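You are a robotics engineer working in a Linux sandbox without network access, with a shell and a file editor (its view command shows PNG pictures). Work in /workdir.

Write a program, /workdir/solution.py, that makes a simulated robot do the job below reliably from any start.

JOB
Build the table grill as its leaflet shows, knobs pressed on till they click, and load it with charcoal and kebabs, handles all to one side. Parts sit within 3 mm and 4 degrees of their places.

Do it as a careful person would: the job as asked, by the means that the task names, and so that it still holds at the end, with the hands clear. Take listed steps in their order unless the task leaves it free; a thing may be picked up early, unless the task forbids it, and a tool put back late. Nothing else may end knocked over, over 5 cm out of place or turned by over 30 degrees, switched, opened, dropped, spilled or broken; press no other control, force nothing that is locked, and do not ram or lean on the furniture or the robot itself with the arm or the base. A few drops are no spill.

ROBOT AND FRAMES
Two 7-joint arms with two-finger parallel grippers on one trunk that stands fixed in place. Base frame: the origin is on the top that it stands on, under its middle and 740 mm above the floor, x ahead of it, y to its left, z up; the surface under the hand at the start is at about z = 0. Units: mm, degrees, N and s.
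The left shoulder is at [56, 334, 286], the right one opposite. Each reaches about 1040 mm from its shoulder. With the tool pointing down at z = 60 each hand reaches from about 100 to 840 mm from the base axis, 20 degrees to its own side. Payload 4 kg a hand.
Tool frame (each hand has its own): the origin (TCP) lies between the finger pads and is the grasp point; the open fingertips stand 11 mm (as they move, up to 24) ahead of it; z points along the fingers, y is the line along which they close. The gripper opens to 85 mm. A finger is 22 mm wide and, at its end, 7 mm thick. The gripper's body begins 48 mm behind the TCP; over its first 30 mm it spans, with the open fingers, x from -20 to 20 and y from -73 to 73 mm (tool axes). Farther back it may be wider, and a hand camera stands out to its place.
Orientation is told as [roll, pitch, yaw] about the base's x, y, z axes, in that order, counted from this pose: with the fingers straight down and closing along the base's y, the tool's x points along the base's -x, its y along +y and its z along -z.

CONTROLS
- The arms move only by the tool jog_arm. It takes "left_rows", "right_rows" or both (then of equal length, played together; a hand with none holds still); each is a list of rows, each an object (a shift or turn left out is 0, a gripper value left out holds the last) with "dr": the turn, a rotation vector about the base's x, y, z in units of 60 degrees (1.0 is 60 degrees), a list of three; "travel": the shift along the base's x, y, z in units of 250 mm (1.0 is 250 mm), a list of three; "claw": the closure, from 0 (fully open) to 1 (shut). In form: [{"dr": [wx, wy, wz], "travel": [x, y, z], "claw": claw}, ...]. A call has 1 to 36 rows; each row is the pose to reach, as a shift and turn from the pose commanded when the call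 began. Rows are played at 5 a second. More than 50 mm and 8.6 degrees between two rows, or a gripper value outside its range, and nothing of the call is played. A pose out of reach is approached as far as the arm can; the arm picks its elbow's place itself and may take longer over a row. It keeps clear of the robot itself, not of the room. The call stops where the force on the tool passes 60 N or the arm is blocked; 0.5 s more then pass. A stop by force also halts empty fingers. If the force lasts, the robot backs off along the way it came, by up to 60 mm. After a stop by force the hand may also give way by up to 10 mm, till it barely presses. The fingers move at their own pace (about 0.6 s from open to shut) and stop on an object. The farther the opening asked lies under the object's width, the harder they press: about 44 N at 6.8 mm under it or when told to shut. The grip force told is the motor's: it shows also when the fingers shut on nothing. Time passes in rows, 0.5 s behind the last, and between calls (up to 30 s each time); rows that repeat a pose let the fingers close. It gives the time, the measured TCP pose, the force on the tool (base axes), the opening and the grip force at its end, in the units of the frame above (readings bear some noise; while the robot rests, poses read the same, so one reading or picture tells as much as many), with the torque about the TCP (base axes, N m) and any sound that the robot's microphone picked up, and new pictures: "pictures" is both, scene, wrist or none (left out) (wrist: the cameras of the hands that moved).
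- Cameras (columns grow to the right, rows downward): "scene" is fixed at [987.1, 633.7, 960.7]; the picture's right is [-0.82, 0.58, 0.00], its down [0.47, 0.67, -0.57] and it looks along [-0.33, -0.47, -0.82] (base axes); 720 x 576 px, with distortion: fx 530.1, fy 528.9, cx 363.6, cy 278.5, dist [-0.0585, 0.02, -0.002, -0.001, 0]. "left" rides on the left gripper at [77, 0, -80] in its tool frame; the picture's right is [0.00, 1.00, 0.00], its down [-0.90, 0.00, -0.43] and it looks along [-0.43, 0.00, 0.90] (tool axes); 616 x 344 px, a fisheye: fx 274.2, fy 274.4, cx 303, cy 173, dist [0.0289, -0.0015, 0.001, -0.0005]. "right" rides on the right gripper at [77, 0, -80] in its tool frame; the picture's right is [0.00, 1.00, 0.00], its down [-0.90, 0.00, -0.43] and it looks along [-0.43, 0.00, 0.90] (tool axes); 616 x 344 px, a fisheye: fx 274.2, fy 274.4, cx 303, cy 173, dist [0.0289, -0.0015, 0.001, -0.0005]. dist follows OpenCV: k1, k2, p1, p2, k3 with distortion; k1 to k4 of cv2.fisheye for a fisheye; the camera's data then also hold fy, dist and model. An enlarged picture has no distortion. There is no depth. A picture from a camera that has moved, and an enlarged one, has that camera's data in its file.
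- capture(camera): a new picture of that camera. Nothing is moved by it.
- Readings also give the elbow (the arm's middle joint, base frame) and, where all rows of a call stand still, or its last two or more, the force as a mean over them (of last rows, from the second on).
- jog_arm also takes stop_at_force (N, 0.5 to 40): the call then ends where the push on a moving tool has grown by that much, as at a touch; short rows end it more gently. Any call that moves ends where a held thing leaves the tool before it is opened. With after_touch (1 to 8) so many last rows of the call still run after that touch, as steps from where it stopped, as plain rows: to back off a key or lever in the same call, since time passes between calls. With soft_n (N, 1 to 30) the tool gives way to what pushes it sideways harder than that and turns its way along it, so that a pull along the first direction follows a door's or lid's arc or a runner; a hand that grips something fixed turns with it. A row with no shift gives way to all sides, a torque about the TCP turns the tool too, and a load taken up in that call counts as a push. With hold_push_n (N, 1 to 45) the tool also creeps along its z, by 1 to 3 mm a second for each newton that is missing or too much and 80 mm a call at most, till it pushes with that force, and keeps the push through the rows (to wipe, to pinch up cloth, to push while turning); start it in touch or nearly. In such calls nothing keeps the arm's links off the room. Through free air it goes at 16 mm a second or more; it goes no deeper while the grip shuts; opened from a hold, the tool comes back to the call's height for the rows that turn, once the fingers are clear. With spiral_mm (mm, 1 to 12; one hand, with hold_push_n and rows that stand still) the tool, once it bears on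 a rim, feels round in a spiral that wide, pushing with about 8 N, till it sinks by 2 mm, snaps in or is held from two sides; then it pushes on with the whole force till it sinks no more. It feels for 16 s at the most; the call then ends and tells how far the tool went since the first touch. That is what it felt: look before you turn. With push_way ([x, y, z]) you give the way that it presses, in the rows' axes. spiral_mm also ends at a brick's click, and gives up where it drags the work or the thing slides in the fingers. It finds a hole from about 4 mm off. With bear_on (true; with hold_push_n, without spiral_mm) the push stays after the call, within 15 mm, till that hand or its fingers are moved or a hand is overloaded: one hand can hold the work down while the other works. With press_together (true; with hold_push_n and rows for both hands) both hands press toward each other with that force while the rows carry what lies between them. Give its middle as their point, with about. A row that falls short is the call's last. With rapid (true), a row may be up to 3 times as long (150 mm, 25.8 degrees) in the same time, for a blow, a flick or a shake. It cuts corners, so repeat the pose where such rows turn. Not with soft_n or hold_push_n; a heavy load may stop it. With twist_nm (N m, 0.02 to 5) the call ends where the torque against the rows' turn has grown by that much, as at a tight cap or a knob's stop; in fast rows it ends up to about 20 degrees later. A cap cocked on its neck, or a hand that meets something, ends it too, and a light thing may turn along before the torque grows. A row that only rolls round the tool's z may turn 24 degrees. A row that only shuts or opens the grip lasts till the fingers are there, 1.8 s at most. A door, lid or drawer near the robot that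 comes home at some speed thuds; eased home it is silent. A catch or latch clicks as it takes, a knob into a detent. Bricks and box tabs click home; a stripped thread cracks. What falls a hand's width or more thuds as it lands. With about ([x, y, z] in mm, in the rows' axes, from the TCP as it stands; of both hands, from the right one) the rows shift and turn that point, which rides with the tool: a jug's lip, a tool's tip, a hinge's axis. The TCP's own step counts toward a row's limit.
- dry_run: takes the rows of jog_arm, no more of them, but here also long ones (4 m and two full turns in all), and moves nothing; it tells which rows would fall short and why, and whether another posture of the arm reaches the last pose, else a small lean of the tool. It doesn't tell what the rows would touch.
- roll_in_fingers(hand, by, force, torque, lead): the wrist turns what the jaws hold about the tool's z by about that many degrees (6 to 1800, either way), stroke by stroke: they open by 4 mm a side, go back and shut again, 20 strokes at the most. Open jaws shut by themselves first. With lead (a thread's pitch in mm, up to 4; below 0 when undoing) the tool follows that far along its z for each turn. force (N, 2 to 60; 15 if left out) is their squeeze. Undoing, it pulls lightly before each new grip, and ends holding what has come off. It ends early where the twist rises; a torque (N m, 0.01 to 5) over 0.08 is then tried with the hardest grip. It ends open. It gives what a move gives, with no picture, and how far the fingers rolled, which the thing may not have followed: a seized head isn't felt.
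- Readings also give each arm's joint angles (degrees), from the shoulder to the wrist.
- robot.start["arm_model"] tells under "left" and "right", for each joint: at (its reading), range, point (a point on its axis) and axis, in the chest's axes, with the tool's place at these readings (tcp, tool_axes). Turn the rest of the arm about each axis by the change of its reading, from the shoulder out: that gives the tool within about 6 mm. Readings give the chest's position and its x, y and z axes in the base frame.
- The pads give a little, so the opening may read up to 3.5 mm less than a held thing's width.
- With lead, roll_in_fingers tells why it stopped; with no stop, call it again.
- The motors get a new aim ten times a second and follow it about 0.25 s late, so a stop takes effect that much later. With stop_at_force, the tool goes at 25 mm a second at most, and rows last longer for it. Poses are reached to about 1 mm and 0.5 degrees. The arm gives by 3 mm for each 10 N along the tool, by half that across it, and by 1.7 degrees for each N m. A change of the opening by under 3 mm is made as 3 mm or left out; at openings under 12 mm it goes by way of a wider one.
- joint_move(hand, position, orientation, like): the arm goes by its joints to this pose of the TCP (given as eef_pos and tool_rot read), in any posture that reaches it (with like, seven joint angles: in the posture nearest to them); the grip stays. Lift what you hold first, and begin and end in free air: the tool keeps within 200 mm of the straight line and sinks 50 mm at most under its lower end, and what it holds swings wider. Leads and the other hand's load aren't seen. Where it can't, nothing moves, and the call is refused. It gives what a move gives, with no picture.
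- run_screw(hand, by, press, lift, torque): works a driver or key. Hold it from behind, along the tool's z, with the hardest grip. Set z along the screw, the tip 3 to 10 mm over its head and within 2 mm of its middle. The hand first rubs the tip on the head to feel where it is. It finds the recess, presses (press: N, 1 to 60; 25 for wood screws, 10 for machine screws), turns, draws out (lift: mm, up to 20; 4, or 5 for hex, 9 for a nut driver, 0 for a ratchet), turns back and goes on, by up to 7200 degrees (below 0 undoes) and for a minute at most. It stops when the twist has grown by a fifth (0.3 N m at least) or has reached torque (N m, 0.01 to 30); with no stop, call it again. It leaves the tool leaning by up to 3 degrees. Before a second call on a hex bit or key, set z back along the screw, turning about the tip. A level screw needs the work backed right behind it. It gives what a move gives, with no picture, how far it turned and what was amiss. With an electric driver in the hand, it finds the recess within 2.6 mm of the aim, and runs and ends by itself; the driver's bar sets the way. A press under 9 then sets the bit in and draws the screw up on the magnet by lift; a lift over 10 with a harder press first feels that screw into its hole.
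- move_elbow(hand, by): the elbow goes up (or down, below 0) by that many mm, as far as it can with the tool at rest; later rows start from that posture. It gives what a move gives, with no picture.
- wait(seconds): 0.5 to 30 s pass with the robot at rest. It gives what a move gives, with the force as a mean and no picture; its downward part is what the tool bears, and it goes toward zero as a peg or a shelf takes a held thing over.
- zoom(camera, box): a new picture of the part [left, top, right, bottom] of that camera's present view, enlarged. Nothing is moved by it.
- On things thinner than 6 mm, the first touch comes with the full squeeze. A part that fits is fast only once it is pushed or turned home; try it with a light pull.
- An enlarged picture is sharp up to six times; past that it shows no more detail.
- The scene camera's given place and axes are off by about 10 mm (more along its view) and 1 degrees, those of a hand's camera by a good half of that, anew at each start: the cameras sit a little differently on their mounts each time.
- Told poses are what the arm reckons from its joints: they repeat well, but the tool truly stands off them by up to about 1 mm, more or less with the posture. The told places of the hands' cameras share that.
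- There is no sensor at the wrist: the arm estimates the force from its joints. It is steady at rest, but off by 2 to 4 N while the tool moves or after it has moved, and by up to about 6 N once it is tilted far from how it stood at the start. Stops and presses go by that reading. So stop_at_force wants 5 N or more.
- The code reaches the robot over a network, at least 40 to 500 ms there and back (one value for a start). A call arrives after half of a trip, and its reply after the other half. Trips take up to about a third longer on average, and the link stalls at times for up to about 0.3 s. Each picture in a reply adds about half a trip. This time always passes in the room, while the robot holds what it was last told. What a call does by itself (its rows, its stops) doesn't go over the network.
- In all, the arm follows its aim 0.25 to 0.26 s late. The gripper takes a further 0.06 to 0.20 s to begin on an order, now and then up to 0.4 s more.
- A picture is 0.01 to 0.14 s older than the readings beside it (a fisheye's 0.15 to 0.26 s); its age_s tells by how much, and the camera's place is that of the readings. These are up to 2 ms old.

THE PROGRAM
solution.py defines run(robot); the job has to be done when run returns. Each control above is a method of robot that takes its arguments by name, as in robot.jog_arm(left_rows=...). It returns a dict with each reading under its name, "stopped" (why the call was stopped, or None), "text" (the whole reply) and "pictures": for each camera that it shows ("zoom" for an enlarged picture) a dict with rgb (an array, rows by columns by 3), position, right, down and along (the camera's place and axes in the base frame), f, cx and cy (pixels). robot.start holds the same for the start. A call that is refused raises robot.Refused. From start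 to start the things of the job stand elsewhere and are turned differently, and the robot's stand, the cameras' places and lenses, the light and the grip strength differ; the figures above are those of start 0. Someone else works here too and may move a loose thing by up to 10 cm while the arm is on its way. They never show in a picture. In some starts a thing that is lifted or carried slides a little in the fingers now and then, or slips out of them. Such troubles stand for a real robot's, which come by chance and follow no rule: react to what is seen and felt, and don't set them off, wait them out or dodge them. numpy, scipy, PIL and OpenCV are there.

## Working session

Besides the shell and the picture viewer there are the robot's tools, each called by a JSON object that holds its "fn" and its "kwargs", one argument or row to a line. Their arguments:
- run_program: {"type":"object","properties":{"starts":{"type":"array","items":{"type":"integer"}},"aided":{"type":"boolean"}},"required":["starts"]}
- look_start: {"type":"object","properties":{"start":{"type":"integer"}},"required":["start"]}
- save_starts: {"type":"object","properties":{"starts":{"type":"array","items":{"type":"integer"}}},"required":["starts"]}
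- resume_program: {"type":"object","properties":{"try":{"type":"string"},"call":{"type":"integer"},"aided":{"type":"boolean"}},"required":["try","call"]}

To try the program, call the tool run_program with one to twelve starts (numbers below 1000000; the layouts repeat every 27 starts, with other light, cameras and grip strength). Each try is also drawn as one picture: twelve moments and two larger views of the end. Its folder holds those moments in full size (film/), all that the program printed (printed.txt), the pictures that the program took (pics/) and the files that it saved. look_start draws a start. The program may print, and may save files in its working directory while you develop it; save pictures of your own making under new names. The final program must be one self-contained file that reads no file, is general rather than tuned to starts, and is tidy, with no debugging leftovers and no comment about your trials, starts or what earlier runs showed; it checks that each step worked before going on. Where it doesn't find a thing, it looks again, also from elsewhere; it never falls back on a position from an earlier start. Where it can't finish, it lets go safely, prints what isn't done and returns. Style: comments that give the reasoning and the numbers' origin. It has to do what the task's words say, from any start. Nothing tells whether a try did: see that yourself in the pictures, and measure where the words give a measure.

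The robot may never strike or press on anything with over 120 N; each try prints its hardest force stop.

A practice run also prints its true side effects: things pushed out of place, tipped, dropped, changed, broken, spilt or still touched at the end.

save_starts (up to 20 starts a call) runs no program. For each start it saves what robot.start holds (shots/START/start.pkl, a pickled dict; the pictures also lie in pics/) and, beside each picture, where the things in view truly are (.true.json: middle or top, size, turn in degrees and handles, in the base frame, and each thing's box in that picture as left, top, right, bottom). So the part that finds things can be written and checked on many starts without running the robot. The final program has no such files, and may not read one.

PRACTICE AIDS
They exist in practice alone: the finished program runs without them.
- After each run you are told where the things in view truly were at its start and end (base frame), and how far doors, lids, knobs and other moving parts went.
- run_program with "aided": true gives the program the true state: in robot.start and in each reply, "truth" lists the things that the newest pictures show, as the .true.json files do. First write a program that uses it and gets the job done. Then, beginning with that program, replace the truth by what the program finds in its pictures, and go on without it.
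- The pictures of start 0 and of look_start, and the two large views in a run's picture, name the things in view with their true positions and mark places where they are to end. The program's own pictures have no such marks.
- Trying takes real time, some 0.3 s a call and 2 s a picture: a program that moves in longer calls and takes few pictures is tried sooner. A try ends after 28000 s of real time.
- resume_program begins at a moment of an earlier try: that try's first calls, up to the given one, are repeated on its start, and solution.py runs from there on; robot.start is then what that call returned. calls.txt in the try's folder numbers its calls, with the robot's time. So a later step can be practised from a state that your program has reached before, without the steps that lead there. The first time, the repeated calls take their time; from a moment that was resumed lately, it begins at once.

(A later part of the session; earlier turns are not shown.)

{"fn": "run_program", "kwargs": {
  "starts": [7,8,12,13,14,15,16,17,18,19],
  "aided": true
}}

```text
start 7: the program ran to its end; ended at 1049 s after 464 calls; force stops 0; side effects: none; picture: runs/018_start7/film.png
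truly, at the start (base frame, mm): black grill frame middle [554.0, 63.0, 60.0], turned 90.0 degrees; steel ash pan middle [752.0, -245.0, 10.0], turned 104.0 degrees; iron coal grate middle [403.0, 387.0, 13.0], turned 11.0 degrees; long grill wall middle [547.0, -252.0, 55.0], turned 84.0 degrees; short grill wall middle [630.0, -261.0, 55.0], turned 84.0 degrees; long grill wall middle [505.0, -248.0, 55.0], turned 84.0 degrees; short grill wall middle [589.0, -257.0, 55.0], turned 84.0 degrees; charcoal briquette middle [679.0, -11.0, 14.0], turned -120.0 degrees; charcoal briquette middle [776.0, 5.0, 14.0], turned 108.0 degrees; charcoal briquette middle [800.0, 103.0, 14.0], turned 76.0 degrees; charcoal briquette middle [684.0, 87.0, 14.0], turned -109.0 degrees; charcoal briquette middle [734.0, 160.0, 14.0], turned 97.0 degrees; seekh kebab middle [691.0, 328.0, 16.0], turned 84.0 degrees; seekh kebab middle [697.0, 384.0, 16.0], turned 84.0 degrees; seekh kebab middle [702.0, 440.0, 16.0], turned 84.0 degrees; seekh kebab middle [708.0, 495.0, 16.0], turned 84.0 degrees
truly, at the end (base frame, mm): black grill frame middle [554.0, 63.0, 60.0], turned 90.0 degrees; steel ash pan middle [555.0, 63.0, 28.0], turned 90.0 degrees; iron coal grate middle [554.0, 63.0, 45.0], turned -91.0 degrees; long grill wall middle [490.0, 63.0, 63.0], turned -90.0 degrees; short grill wall middle [554.0, -61.0, 63.0], turned 180.0 degrees; long grill wall middle [619.0, 62.0, 63.0], turned 90.0 degrees; short grill wall middle [554.0, 188.0, 63.0], turned 180.0 degrees; charcoal briquette middle [557.0, 105.0, 56.0], turned 89.0 degrees; charcoal briquette middle [555.0, 63.0, 56.0], turned 90.0 degrees; charcoal briquette middle [554.0, -21.0, 56.0], turned -90.0 degrees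; charcoal briquette middle [554.0, 147.0, 56.0], turned 90.0 degrees; charcoal briquette middle [554.0, 21.0, 56.0], turned 90.0 degrees; seekh kebab middle [691.0, 328.0, 16.0], turned 84.0 degrees; seekh kebab middle [697.0, 385.0, 16.0], turned 81.0 degrees; seekh kebab middle [702.0, 440.0, 16.0], turned 84.0 degrees; seekh kebab middle [708.0, 495.0, 16.0], turned 84.0 degrees
Trouble: a knob isn't where it was
Trouble: the fingers missed a kebab
Trouble: the fingers missed a kebab
Trouble: the fingers missed a kebab
Trouble: the fingers missed a kebab
Trouble: the fingers missed a kebab
Not done: ['kebab']
real 1847 s, cpu 134 s, 464 calls

start 8: the program ran to its end; ended at 533 s after 202 calls; force stops 0; side effects: none; picture: runs/018_start8/film.png
truly, at the start (base frame, mm): black grill frame middle [565.0, 109.0, 60.0], turned 90.0 degrees; steel ash pan middle [698.0, -279.0, 10.0], turned 90.0 degrees; iron coal grate middle [467.0, 427.0, 13.0], turned -100.0 degrees; long grill wall middle [498.0, -158.0, 55.0], turned 107.0 degrees; short grill wall middle [578.0, -134.0, 55.0], turned 107.0 degrees; long grill wall middle [458.0, -170.0, 55.0], turned 107.0 degrees; short grill wall middle [538.0, -146.0, 55.0], turned 107.0 degrees; charcoal briquette middle [737.0, -60.0, 14.0], turned 41.0 degrees; charcoal briquette middle [719.0, 16.0, 14.0], turned 100.0 degrees; charcoal briquette middle [711.0, 142.0, 14.0], turned 83.0 degrees; charcoal briquette middle [798.0, 118.0, 14.0], turned 68.0 degrees; charcoal briquette middle [738.0, 228.0, 14.0], turned 97.0 degrees; seekh kebab middle [704.0, 335.0, 16.0], turned 100.0 degrees; seekh kebab middle [695.0, 390.0, 16.0], turned 100.0 degrees; seekh kebab middle [686.0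, 445.0, 16.0], turned 100.0 degrees; seekh kebab middle [676.0, 500.0, 16.0], turned 100.0 degrees
truly, at the end (base frame, mm): black grill frame middle [565.0, 109.0, 60.0], turned 90.0 degrees; steel ash pan middle [565.0, 109.0, 28.0], turned 90.0 degrees; iron coal grate middle [565.0, 110.0, 45.0], turned 90.0 degrees; long grill wall middle [629.0, 107.0, 63.0], turned 90.0 degrees; short grill wall middle [582.0, -133.0, 55.0], turned 107.0 degrees; long grill wall middle [426.0, -176.0, 21.0], turned 91.0 degrees; short grill wall middle [542.0, -145.0, 55.0], turned 107.0 degrees; charcoal briquette middle [737.0, -60.0, 14.0], turned 41.0 degrees; charcoal briquette middle [719.0, 16.0, 14.0], turned 100.0 degrees; charcoal briquette middle [711.0, 142.0, 14.0], turned 83.0 degrees; charcoal briquette middle [798.0, 118.0, 14.0], turned 68.0 degrees; charcoal briquette middle [738.0, 228.0, 14.0], turned 97.0 degrees; seekh kebab middle [704.0, 335.0, 16.0], turned 100.0 degrees; seekh kebab middle [695.0, 390.0, 16.0], turned 100.0 degrees; seekh kebab middle [686.0, 445.0, 16.0], turned 100.0 degrees; seekh kebab middle [676.0, 500.0, 16.0], turned 100.0 degrees
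Trouble: the right arm was stopped: stopped in row 13 (right hand): the held thing left the tool; the commanded pose is now the measured one
Trouble: a long wall isn't to be seen
Trouble: a long wall isn't to be seen
Trouble: a long wall isn't to be seen
Trouble: a long wall isn't to be seen
Trouble: a long wall isn't to be seen
Not done: ['long wall', 'short wall', 'knob', 'briquette', 'kebab']
real 907 s, cpu 89 s, 202 calls

start 12: the program ran to its end; ended at 688 s after 331 calls; force stops 0; side effects: none; picture: runs/018_start12/film.png
truly, at the start (base frame, mm): black grill frame middle [563.0, 101.0, 60.0], turned 91.0 degrees; steel ash pan middle [770.0, -292.0, 10.0], turned 93.0 degrees; iron coal grate middle [379.0, 409.0, 13.0], turned 18.0 degrees; long grill wall middle [556.0, -210.0, 55.0], turned 89.0 degrees; short grill wall middle [640.0, -212.0, 55.0], turned 89.0 degrees; long grill wall middle [514.0, -210.0, 55.0], turned 89.0 degrees; short grill wall middle [598.0, -211.0, 55.0], turned 89.0 degrees; charcoal briquette middle [665.0, -71.0, 14.0], turned -87.0 degrees; charcoal briquette middle [779.0, -109.0, 14.0], turned -42.0 degrees; charcoal briquette middle [783.0, 26.0, 14.0], turned -105.0 degrees; charcoal briquette middle [709.0, 144.0, 14.0], turned 93.0 degrees; charcoal briquette middle [720.0, 210.0, 14.0], turned 178.0 degrees; seekh kebab middle [672.0, 312.0, 16.0], turned 90.0 degrees; seekh kebab middle [672.0, 368.0, 16.0], turned 90.0 degrees; seekh kebab middle [671.0, 424.0, 16.0], turned 90.0 degrees; seekh kebab middle [671.0, 480.0, 16.0], turned 90.0 degrees
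truly, at the end (base frame, mm): black grill frame middle [563.0, 101.0, 60.0], turned 91.0 degrees; steel ash pan middle [564.0, 101.0, 28.0], turned 91.0 degrees; iron coal grate middle [563.0, 101.0, 45.0], turned -89.0 degrees; long grill wall middle [628.0, 101.0, 63.0], turned 91.0 degrees; short grill wall middle [635.0, -213.0, 55.0], turned 88.0 degrees; long grill wall middle [499.0, 100.0, 63.0], turned -89.0 degrees; short grill wall middle [562.0, 226.0, 63.0], turned -179.0 degrees; charcoal briquette middle [665.0, -71.0, 14.0], turned -87.0 degrees; charcoal briquette middle [779.0, -109.0, 14.0], turned -42.0 degrees; charcoal briquette middle [783.0, 26.0, 14.0], turned -105.0 degrees; charcoal briquette middle [709.0, 144.0, 14.0], turned 93.0 degrees; charcoal briquette middle [720.0, 210.0, 14.0], turned 178.0 degrees; seekh kebab middle [672.0, 312.0, 16.0], turned 90.0 degrees; seekh kebab middle [672.0, 368.0, 16.0], turned 90.0 degrees; seekh kebab middle [671.0, 424.0, 16.0], turned 90.0 degrees; seekh kebab middle [671.0, 480.0, 16.0], turned 90.0 degrees
Trouble: a short wall isn't in its place
Trouble: a short wall doesn't go into its place
Trouble: a short wall doesn't go into its place
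Trouble: a short wall isn't where it was
Trouble: a short wall isn't where it was
Trouble: a short wall isn't where it was
Not done: ['short wall', 'knob', 'briquette', 'kebab']
real 1297 s, cpu 84 s, 331 calls

start 13: the program ran to its end; ended at 1184 s after 457 calls; force stops 0; side effects: sigri seekh broken; picture: runs/018_start13/film.png
truly, at the start (base frame, mm): black grill frame middle [534.0, 80.0, 60.0], turned 96.0 degrees; steel ash pan middle [727.0, -232.0, 10.0], turned 101.0 degrees; iron coal grate middle [443.0, 372.0, 13.0], turned 81.0 degrees; long grill wall middle [487.0, -251.0, 55.0], turned 112.0 degrees; short grill wall middle [565.0, -219.0, 55.0], turned 112.0 degrees; long grill wall middle [448.0, -267.0, 55.0], turned 112.0 degrees; short grill wall middle [526.0, -235.0, 55.0], turned 112.0 degrees; charcoal briquette middle [797.0, -3.0, 14.0], turned 98.0 degrees; charcoal briquette middle [720.0, 7.0, 14.0], turned 76.0 degrees; charcoal briquette middle [820.0, 210.0, 14.0], turned -169.0 degrees; charcoal briquette middle [776.0, 88.0, 14.0], turned 77.0 degrees; charcoal briquette middle [744.0, 163.0, 14.0], turned -80.0 degrees; seekh kebab middle [685.0, 296.0, 16.0], turned 90.0 degrees; seekh kebab middle [685.0, 352.0, 16.0], turned 90.0 degrees; seekh kebab middle [685.0, 408.0, 16.0], turned 90.0 degrees; seekh kebab middle [685.0, 464.0, 16.0], turned 90.0 degrees
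truly, at the end (base frame, mm): black grill frame middle [533.0, 80.0, 60.0], turned 96.0 degrees; steel ash pan middle [534.0, 80.0, 28.0], turned 96.0 degrees; iron coal grate middle [534.0, 81.0, 45.0], turned -84.0 degrees; long grill wall middle [469.0, 74.0, 63.0], turned -84.0 degrees; short grill wall middle [547.0, -44.0, 63.0], turned -174.0 degrees; long grill wall middle [597.0, 86.0, 63.0], turned 96.0 degrees; short grill wall middle [520.0, 205.0, 63.0], turned 6.0 degrees; charcoal briquette middle [526.0, 164.0, 56.0], turned -84.0 degrees; charcoal briquette middle [537.0, 38.0, 56.0], turned -85.0 degrees; charcoal briquette middle [534.0, 80.0, 56.0], turned 96.0 degrees; charcoal briquette middle [543.0, -3.0, 56.0], turned 96.0 degrees; charcoal briquette middle [529.0, 122.0, 56.0], turned 96.0 degrees; seekh kebab middle [733.0, -54.0, 12.0], turned 64.0 degrees; seekh kebab middle [690.0, -72.0, 12.0], turned 40.0 degrees; seekh kebab middle [717.0, -5.0, 14.0], turned 87.0 degrees; seekh kebab middle [733.0, 38.0, 11.0], turned 94.0 degrees
Trouble: the left arm was stopped: stopped in row 6 (left hand): the held thing left the tool; the commanded pose is now the measured one
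Trouble: the left arm was stopped: stopped in row 6 (left hand): the held thing left the tool; the commanded pose is now the measured one
Trouble: a kebab isn't where it was
Trouble: a kebab isn't where it was
Trouble: a kebab has moved from between the fingers
Trouble: the fingers missed a kebab
Not done: ['kebab']
real 1987 s, cpu 146 s, 457 calls

start 14: the program ran to its end; ended at 718 s after 311 calls; force stops 0; side effects: none; picture: runs/018_start14/film.png
truly, at the start (base frame, mm): black grill frame middle [549.0, 65.0, 60.0], turned 86.0 degrees; steel ash pan middle [760.0, -214.0, 10.0], turned 91.0 degrees; iron coal grate middle [499.0, 376.0, 13.0], turned 93.0 degrees; long grill wall middle [541.0, -235.0, 55.0], turned 104.0 degrees; short grill wall middle [622.0, -215.0, 55.0], turned 104.0 degrees; long grill wall middle [500.0, -245.0, 55.0], turned 104.0 degrees; short grill wall middle [581.0, -225.0, 55.0], turned 104.0 degrees; charcoal briquette middle [793.0, -51.0, 14.0], turned -124.0 degrees; charcoal briquette middle [779.0, 18.0, 14.0], turned 102.0 degrees; charcoal briquette middle [762.0, 79.0, 14.0], turned 83.0 degrees; charcoal briquette middle [796.0, 154.0, 14.0], turned 91.0 degrees; charcoal briquette middle [751.0, 213.0, 14.0], turned 86.0 degrees; seekh kebab middle [705.0, 290.0, 16.0], turned 88.0 degrees; seekh kebab middle [707.0, 346.0, 16.0], turned 88.0 degrees; seekh kebab middle [709.0, 402.0, 16.0], turned 88.0 degrees; seekh kebab middle [711.0, 458.0, 16.0], turned 88.0 degrees
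truly, at the end (base frame, mm): black grill frame middle [547.0, 63.0, 60.0], turned 85.0 degrees; steel ash pan middle [547.0, 64.0, 28.0], turned 85.0 degrees; iron coal grate middle [548.0, 64.0, 45.0], turned 85.0 degrees; long grill wall middle [482.0, 68.0, 63.0], turned -95.0 degrees; short grill wall middle [559.0, 188.0, 63.0], turned -5.0 degrees; long grill wall middle [612.0, 58.0, 63.0], turned 85.0 degrees; short grill wall middle [537.0, -61.0, 63.0], turned 175.0 degrees; charcoal briquette middle [793.0, -51.0, 14.0], turned -124.0 degrees; charcoal briquette middle [779.0, 18.0, 14.0], turned 102.0 degrees; charcoal briquette middle [762.0, 79.0, 14.0], turned 83.0 degrees; charcoal briquette middle [796.0, 154.0, 14.0], turned 91.0 degrees; charcoal briquette middle [751.0, 213.0, 14.0], turned 86.0 degrees; seekh kebab middle [705.0, 290.0, 16.0], turned 88.0 degrees; seekh kebab middle [707.0, 346.0, 16.0], turned 88.0 degrees; seekh kebab middle [709.0, 402.0, 16.0], turned 88.0 degrees; seekh kebab middle [711.0, 458.0, 16.0], turned 88.0 degrees
Trouble: the left arm was stopped: stopped in row 5 (left hand): the held thing left the tool; the commanded pose is now the measured one
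Trouble: the left arm was stopped: stopped in row 4 (left hand): the held thing left the tool; the commanded pose is now the measured one
Trouble: a knob isn't where it was
Trouble: a knob isn't where it was
Trouble: a knob isn't where it was
Trouble: a knob isn't where it was
Not done: ['knob', 'briquette', 'kebab']
real 1271 s, cpu 112 s, 311 calls

start 15: the program ran to its end; ended at 946 s after 426 calls; force stops 0; side effects: sigri seekh broken; picture: runs/018_start15/film.png
truly, at the start (base frame, mm): black grill frame middle [550.0, 80.0, 60.0], turned 90.0 degrees; steel ash pan middle [735.0, -237.0, 10.0], turned 65.0 degrees; iron coal grate middle [459.0, 387.0, 13.0], turned -92.0 degrees; long grill wall middle [495.0, -241.0, 55.0], turned 96.0 degrees; short grill wall middle [579.0, -233.0, 55.0], turned 96.0 degrees; long grill wall middle [454.0, -245.0, 55.0], turned 96.0 degrees; short grill wall middle [537.0, -237.0, 55.0], turned 96.0 degrees; charcoal briquette middle [683.0, 33.0, 14.0], turned 64.0 degrees; charcoal briquette middle [717.0, 110.0, 14.0], turned 121.0 degrees; charcoal briquette middle [798.0, 89.0, 14.0], turned 144.0 degrees; charcoal briquette middle [438.0, 120.0, 14.0], turned 1.0 degrees; charcoal briquette middle [758.0, 213.0, 14.0], turned 177.0 degrees; seekh kebab middle [700.0, 344.0, 16.0], turned 89.0 degrees; seekh kebab middle [700.0, 400.0, 16.0], turned 89.0 degrees; seekh kebab middle [701.0, 456.0, 16.0], turned 89.0 degrees; seekh kebab middle [701.0, 512.0, 16.0], turned 89.0 degrees
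truly, at the end (base frame, mm): black grill frame middle [549.0, 80.0, 60.0], turned 90.0 degrees; steel ash pan middle [549.0, 79.0, 28.0], turned 90.0 degrees; iron coal grate middle [549.0, 78.0, 45.0], turned -90.0 degrees; long grill wall middle [484.0, 79.0, 63.0], turned -90.0 degrees; short grill wall middle [548.0, 205.0, 63.0], turned -180.0 degrees; long grill wall middle [614.0, 81.0, 63.0], turned 90.0 degrees; short grill wall middle [549.0, -45.0, 63.0], turned -180.0 degrees; charcoal briquette middle [550.0, 121.0, 56.0], turned 90.0 degrees; charcoal briquette middle [550.0, -4.0, 56.0], turned 90.0 degrees; charcoal briquette middle [550.0, 79.0, 56.0], turned 90.0 degrees; charcoal briquette middle [549.0, 164.0, 56.0], turned 90.0 degrees; charcoal briquette middle [550.0, 38.0, 56.0], turned 90.0 degrees; seekh kebab middle [651.0, 96.0, 69.0], turned -101.0 degrees; seekh kebab middle [778.0, -32.0, 12.0], turned 3.0 degrees; seekh kebab middle [695.0, 118.0, 12.0], turned 39.0 degrees; seekh kebab middle [709.0, 158.0, 12.0], turned -136.0 degrees
Trouble: the left arm was stopped: stopped in row 5 (left hand): the held thing left the tool; the commanded pose is now the measured one
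Trouble: a kebab is no longer in the fingers as it was
Trouble: the right arm was stopped: stopped in row 14 (right hand): the held thing left the tool; the commanded pose is now the measured one
Trouble: a kebab is no longer in the fingers as it was
Trouble: a kebab is no longer in the fingers as it was
Trouble: a kebab has moved from between the fingers
Not done: ['kebab']
real 1748 s, cpu 114 s, 426 calls

start 16: the program ran to its end; ended at 1104 s after 461 calls; force stops 0; side effects: none; picture: runs/018_start16/film.png
truly, at the start (base frame, mm): black grill frame middle [551.0, 62.0, 60.0], turned 89.0 degrees; steel ash pan middle [693.0, -214.0, 10.0], turned 77.0 degrees; iron coal grate middle [463.0, 441.0, 13.0], turned -131.0 degrees; long grill wall middle [477.0, -216.0, 55.0], turned 91.0 degrees; short grill wall middle [561.0, -214.0, 55.0], turned 91.0 degrees; long grill wall middle [435.0, -217.0, 55.0], turned 91.0 degrees; short grill wall middle [519.0, -215.0, 55.0], turned 91.0 degrees; charcoal briquette middle [779.0, -48.0, 14.0], turned 109.0 degrees; charcoal briquette middle [678.0, 42.0, 14.0], turned -118.0 degrees; charcoal briquette middle [820.0, 83.0, 14.0], turned -176.0 degrees; charcoal briquette middle [793.0, 160.0, 14.0], turned 75.0 degrees; charcoal briquette middle [696.0, 136.0, 14.0], turned 147.0 degrees; seekh kebab middle [716.0, 337.0, 16.0], turned 92.0 degrees; seekh kebab middle [714.0, 393.0, 16.0], turned 92.0 degrees; seekh kebab middle [712.0, 449.0, 16.0], turned 92.0 degrees; seekh kebab middle [710.0, 505.0, 16.0], turned 92.0 degrees
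truly, at the end (base frame, mm): black grill frame middle [551.0, 62.0, 60.0], turned 89.0 degrees; steel ash pan middle [551.0, 62.0, 28.0], turned 89.0 degrees; iron coal grate middle [551.0, 63.0, 45.0], turned 89.0 degrees; long grill wall middle [616.0, 61.0, 63.0], turned 89.0 degrees; short grill wall middle [550.0, -62.0, 63.0], turned 179.0 degrees; long grill wall middle [487.0, 63.0, 63.0], turned -91.0 degrees; short grill wall middle [553.0, 188.0, 63.0], turned -1.0 degrees; charcoal briquette middle [553.0, 104.0, 56.0], turned 89.0 degrees; charcoal briquette middle [553.0, 146.0, 56.0], turned -91.0 degrees; charcoal briquette middle [551.0, 21.0, 56.0], turned 89.0 degrees; charcoal briquette middle [551.0, 62.0, 56.0], turned 90.0 degrees; charcoal briquette middle [549.0, -22.0, 56.0], turned 89.0 degrees; seekh kebab middle [673.0, 275.0, 16.0], turned 119.0 degrees; seekh kebab middle [685.0, 143.0, 15.0], turned -45.0 degrees; seekh kebab middle [665.0, 381.0, 16.0], turned 96.0 degrees; seekh kebab middle [659.0, 437.0, 16.0], turned 96.0 degrees
Trouble: the left arm was stopped: stopped in row 1 (left hand): the held thing left the tool; the commanded pose is now the measured one
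Trouble: the left arm was stopped: stopped in row 13 (left hand): the held thing left the tool; the commanded pose is now the measured one
Trouble: a kebab isn't where it was
Trouble: the fingers missed a kebab
Trouble: the fingers missed a kebab
Trouble: the left arm was stopped: stopped in row 9 (left hand): the held thing left the tool; the commanded pose is now the measured one
Not done: ['kebab']
real 1913 s, cpu 142 s, 461 calls

start 17: the program ran to its end; ended at 1110 s after 460 calls; force stops 0; side effects: none; picture: runs/018_start17/film.png
truly, at the start (base frame, mm): black grill frame middle [541.0, 97.0, 60.0], turned 91.0 degrees; steel ash pan middle [715.0, -226.0, 10.0], turned 96.0 degrees; iron coal grate middle [395.0, 445.0, 13.0], turned -2.0 degrees; long grill wall middle [520.0, -220.0, 55.0], turned 85.0 degrees; short grill wall middle [604.0, -227.0, 55.0], turned 85.0 degrees; long grill wall middle [478.0, -217.0, 55.0], turned 85.0 degrees; short grill wall middle [562.0, -223.0, 55.0], turned 85.0 degrees; charcoal briquette middle [762.0, -49.0, 14.0], turned -94.0 degrees; charcoal briquette middle [823.0, 157.0, 14.0], turned -85.0 degrees; charcoal briquette middle [767.0, 50.0, 14.0], turned -108.0 degrees; charcoal briquette middle [690.0, 172.0, 14.0], turned -118.0 degrees; charcoal briquette middle [760.0, 241.0, 14.0], turned 90.0 degrees; seekh kebab middle [686.0, 309.0, 16.0], turned 89.0 degrees; seekh kebab middle [687.0, 365.0, 16.0], turned 89.0 degrees; seekh kebab middle [689.0, 421.0, 16.0], turned 89.0 degrees; seekh kebab middle [690.0, 477.0, 16.0], turned 89.0 degrees
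truly, at the end (base frame, mm): black grill frame middle [541.0, 97.0, 60.0], turned 91.0 degrees; steel ash pan middle [541.0, 97.0, 28.0], turned -90.0 degrees; iron coal grate middle [541.0, 96.0, 45.0], turned 90.0 degrees; long grill wall middle [476.0, 96.0, 63.0], turned -89.0 degrees; short grill wall middle [542.0, -28.0, 63.0], turned -179.0 degrees; long grill wall middle [605.0, 97.0, 63.0], turned 91.0 degrees; short grill wall middle [540.0, 222.0, 63.0], turned 0.0 degrees; charcoal briquette middle [541.0, 181.0, 56.0], turned -89.0 degrees; charcoal briquette middle [541.0, 139.0, 56.0], turned 90.0 degrees; charcoal briquette middle [541.0, 97.0, 56.0], turned -89.0 degrees; charcoal briquette middle [541.0, 13.0, 56.0], turned 91.0 degrees; charcoal briquette middle [541.0, 55.0, 56.0], turned -89.0 degrees; seekh kebab middle [686.0, 309.0, 16.0], turned 89.0 degrees; seekh kebab middle [687.0, 365.0, 16.0], turned 88.0 degrees; seekh kebab middle [689.0, 421.0, 16.0], turned 89.0 degrees; seekh kebab middle [690.0, 477.0, 16.0], turned 89.0 degrees
Trouble: the right arm was stopped: stopped in row 4 (right hand): the held thing left the tool; the commanded pose is now the measured one
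Trouble: the right arm was stopped: stopped in row 4 (right hand): the held thing left the tool; the commanded pose is now the measured one
Trouble: the fingers missed a kebab
Trouble: the fingers missed a kebab
Trouble: the fingers missed a kebab
Trouble: the fingers missed a kebab
Not done: ['kebab']
real 1856 s, cpu 166 s, 460 calls

start 18: the program ran to its end; ended at 483 s after 196 calls; force stops 0; side effects: none; picture: runs/018_start18/film.png
truly, at the start (base frame, mm): black grill frame middle [550.0, 80.0, 60.0], turned 90.0 degrees; steel ash pan middle [729.0, -219.0, 10.0], turned 98.0 degrees; iron coal grate middle [431.0, 423.0, 13.0], turned 166.0 degrees; long grill wall middle [438.0, -244.0, 55.0], turned 93.0 degrees; short grill wall middle [522.0, -239.0, 55.0], turned 93.0 degrees; long grill wall middle [396.0, -246.0, 55.0], turned 93.0 degrees; short grill wall middle [480.0, -241.0, 55.0], turned 93.0 degrees; charcoal briquette middle [741.0, -49.0, 14.0], turned 85.0 degrees; charcoal briquette middle [726.0, 64.0, 14.0], turned -1.0 degrees; charcoal briquette middle [695.0, 191.0, 14.0], turned -49.0 degrees; charcoal briquette middle [769.0, 162.0, 14.0], turned 10.0 degrees; charcoal briquette middle [793.0, 87.0, 14.0], turned -65.0 degrees; seekh kebab middle [701.0, 287.0, 16.0], turned 87.0 degrees; seekh kebab middle [704.0, 342.0, 16.0], turned 87.0 degrees; seekh kebab middle [707.0, 398.0, 16.0], turned 87.0 degrees; seekh kebab middle [711.0, 454.0, 16.0], turned 87.0 degrees
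truly, at the end (base frame, mm): black grill frame middle [468.0, 245.0, 60.0], turned 71.0 degrees; steel ash pan middle [469.0, 244.0, 28.0], turned 71.0 degrees; iron coal grate middle [434.0, 420.0, 48.0], turned 162.0 degrees; long grill wall middle [438.0, -244.0, 55.0], turned 93.0 degrees; short grill wall middle [522.0, -239.0, 55.0], turned 93.0 degrees; long grill wall middle [396.0, -246.0, 55.0], turned 93.0 degrees; short grill wall middle [480.0, -241.0, 55.0], turned 93.0 degrees; charcoal briquette middle [741.0, -49.0, 14.0], turned 85.0 degrees; charcoal briquette middle [726.0, 64.0, 14.0], turned -1.0 degrees; charcoal briquette middle [695.0, 191.0, 14.0], turned -49.0 degrees; charcoal briquette middle [769.0, 162.0, 14.0], turned 10.0 degrees; charcoal briquette middle [793.0, 87.0, 14.0], turned -65.0 degrees; seekh kebab middle [692.0, 341.0, 16.0], turned 72.0 degrees; seekh kebab middle [710.0, 394.0, 16.0], turned 72.0 degrees; seekh kebab middle [728.0, 447.0, 16.0], turned 72.0 degrees; seekh kebab middle [746.0, 500.0, 16.0], turned 72.0 degrees
Trouble: the right arm was stopped: stopped in row 4 (right hand): the held thing left the tool; the commanded pose is now the measured one
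Trouble: the right arm was stopped: stopped in row 6 (right hand): the held thing left the tool; the commanded pose is now the measured one
Trouble: the frame isn't where it was
Trouble: a grate isn't to be seen
Trouble: a grate isn't to be seen
Trouble: a grate isn't to be seen
Not done: ['grate', 'long wall', 'short wall', 'knob', 'briquette', 'kebab']
real 811 s, cpu 114 s, 196 calls

start 19: the program ran to its end; ended at 439 s after 157 calls; force stops 0; side effects: none; picture: runs/018_start19/film.png
truly, at the start (base frame, mm): black grill frame middle [481.0, 75.0, 60.0], turned -104.0 degrees; steel ash pan middle [782.0, -240.0, 10.0], turned 89.0 degrees; iron coal grate middle [433.0, 362.0, 13.0], turned 91.0 degrees; long grill wall middle [578.0, -249.0, 55.0], turned 88.0 degrees; short grill wall middle [662.0, -252.0, 55.0], turned 88.0 degrees; long grill wall middle [536.0, -247.0, 55.0], turned 88.0 degrees; short grill wall middle [620.0, -250.0, 55.0], turned 88.0 degrees; charcoal briquette middle [663.0, -49.0, 14.0], turned 70.0 degrees; charcoal briquette middle [814.0, 100.0, 14.0], turned -36.0 degrees; charcoal briquette middle [738.0, 99.0, 14.0], turned -83.0 degrees; charcoal briquette middle [684.0, 221.0, 14.0], turned 79.0 degrees; charcoal briquette middle [786.0, 177.0, 14.0], turned 67.0 degrees; seekh kebab middle [693.0, 316.0, 16.0], turned 88.0 degrees; seekh kebab middle [695.0, 372.0, 16.0], turned 88.0 degrees; seekh kebab middle [697.0, 428.0, 16.0], turned 88.0 degrees; seekh kebab middle [699.0, 484.0, 16.0], turned 88.0 degrees
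truly, at the end (base frame, mm): black grill frame middle [481.0, 75.0, 60.0], turned -104.0 degrees; steel ash pan middle [744.0, -240.0, 10.0], turned 87.0 degrees; iron coal grate middle [433.0, 362.0, 13.0], turned 91.0 degrees; long grill wall middle [578.0, -249.0, 55.0], turned 88.0 degrees; short grill wall middle [662.0, -252.0, 55.0], turned 88.0 degrees; long grill wall middle [536.0, -247.0, 55.0], turned 88.0 degrees; short grill wall middle [620.0, -250.0, 55.0], turned 88.0 degrees; charcoal briquette middle [663.0, -49.0, 14.0], turned 70.0 degrees; charcoal briquette middle [814.0, 100.0, 14.0], turned -36.0 degrees; charcoal briquette middle [738.0, 99.0, 14.0], turned -83.0 degrees; charcoal briquette middle [684.0, 221.0, 14.0], turned 79.0 degrees; charcoal briquette middle [786.0, 177.0, 14.0], turned 67.0 degrees; seekh kebab middle [693.0, 316.0, 16.0], turned 88.0 degrees; seekh kebab middle [695.0, 372.0, 16.0], turned 88.0 degrees; seekh kebab middle [697.0, 428.0, 16.0], turned 88.0 degrees; seekh kebab middle [699.0, 484.0, 16.0], turned 88.0 degrees
Trouble: the right arm was stopped: stopped in row 5 (right hand): the held thing left the tool; the commanded pose is now the measured one
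Trouble: no hand can bring a pan to its place
Trouble: no hand can bring a pan to its place
Trouble: no hand can bring a pan to its place
Trouble: no hand can bring a pan to its place
Trouble: no hand can bring a pan to its place
Not done: ['pan', 'grate', 'long wall', 'short wall', 'knob', 'briquette', 'kebab']
real 754 s, cpu 122 s, 157 calls
```

```bash
cd /workdir && ls && wc -l src/*.py && ls runs | tail -30
```

```text
ba0.py
ba1.py
build.py
calib.pkl
dev
dev.py
devfit.py
dv.py
ed.py
explib.py
lg.sh
mock.py
pics
press.py
resume.sh
runs
sheet.py
shots
solution.py
src
st.py
start0
t1.py
t10.py
t11.py
t12.py
t13.py
t14.py
t15.py
t16.py
t17.py
t18.py
t19.py
t2.py
t20.py
t21.py
t22.py
t23.py
t24.py
t25.py
t26.py
t27.py
t28.py
t29.py
t3.py
t30.py
t4.py
t5.py
t6.py
t7.py
t8.py
t9.py
tab.py
tr.py
tri.py
view
  193 src/a_geometry.py
  213 src/b_vision.py
  127 src/c_models.py
  252 src/d_hand.py
   64 src/e_calibrate.py
  118 src/f_search.py
  158 src/g_bench.py
  142 src/h_survey.py
  148 src/i_plan.py
  227 src/j_job.py
 1642 total
011_start0
012_start0
013_start0
013_start1
014_start0
014_start1
015_start0
015_start1
016_start0
016_start1
016_start2
016_start3
017_start10
017_start11
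017_start4
017_start5
017_start6
017_start7
017_start8
017_start9
018_start12
018_start13
018_start14
018_start15
018_start16
018_start17
018_start18
018_start19
018_start7
018_start8
```

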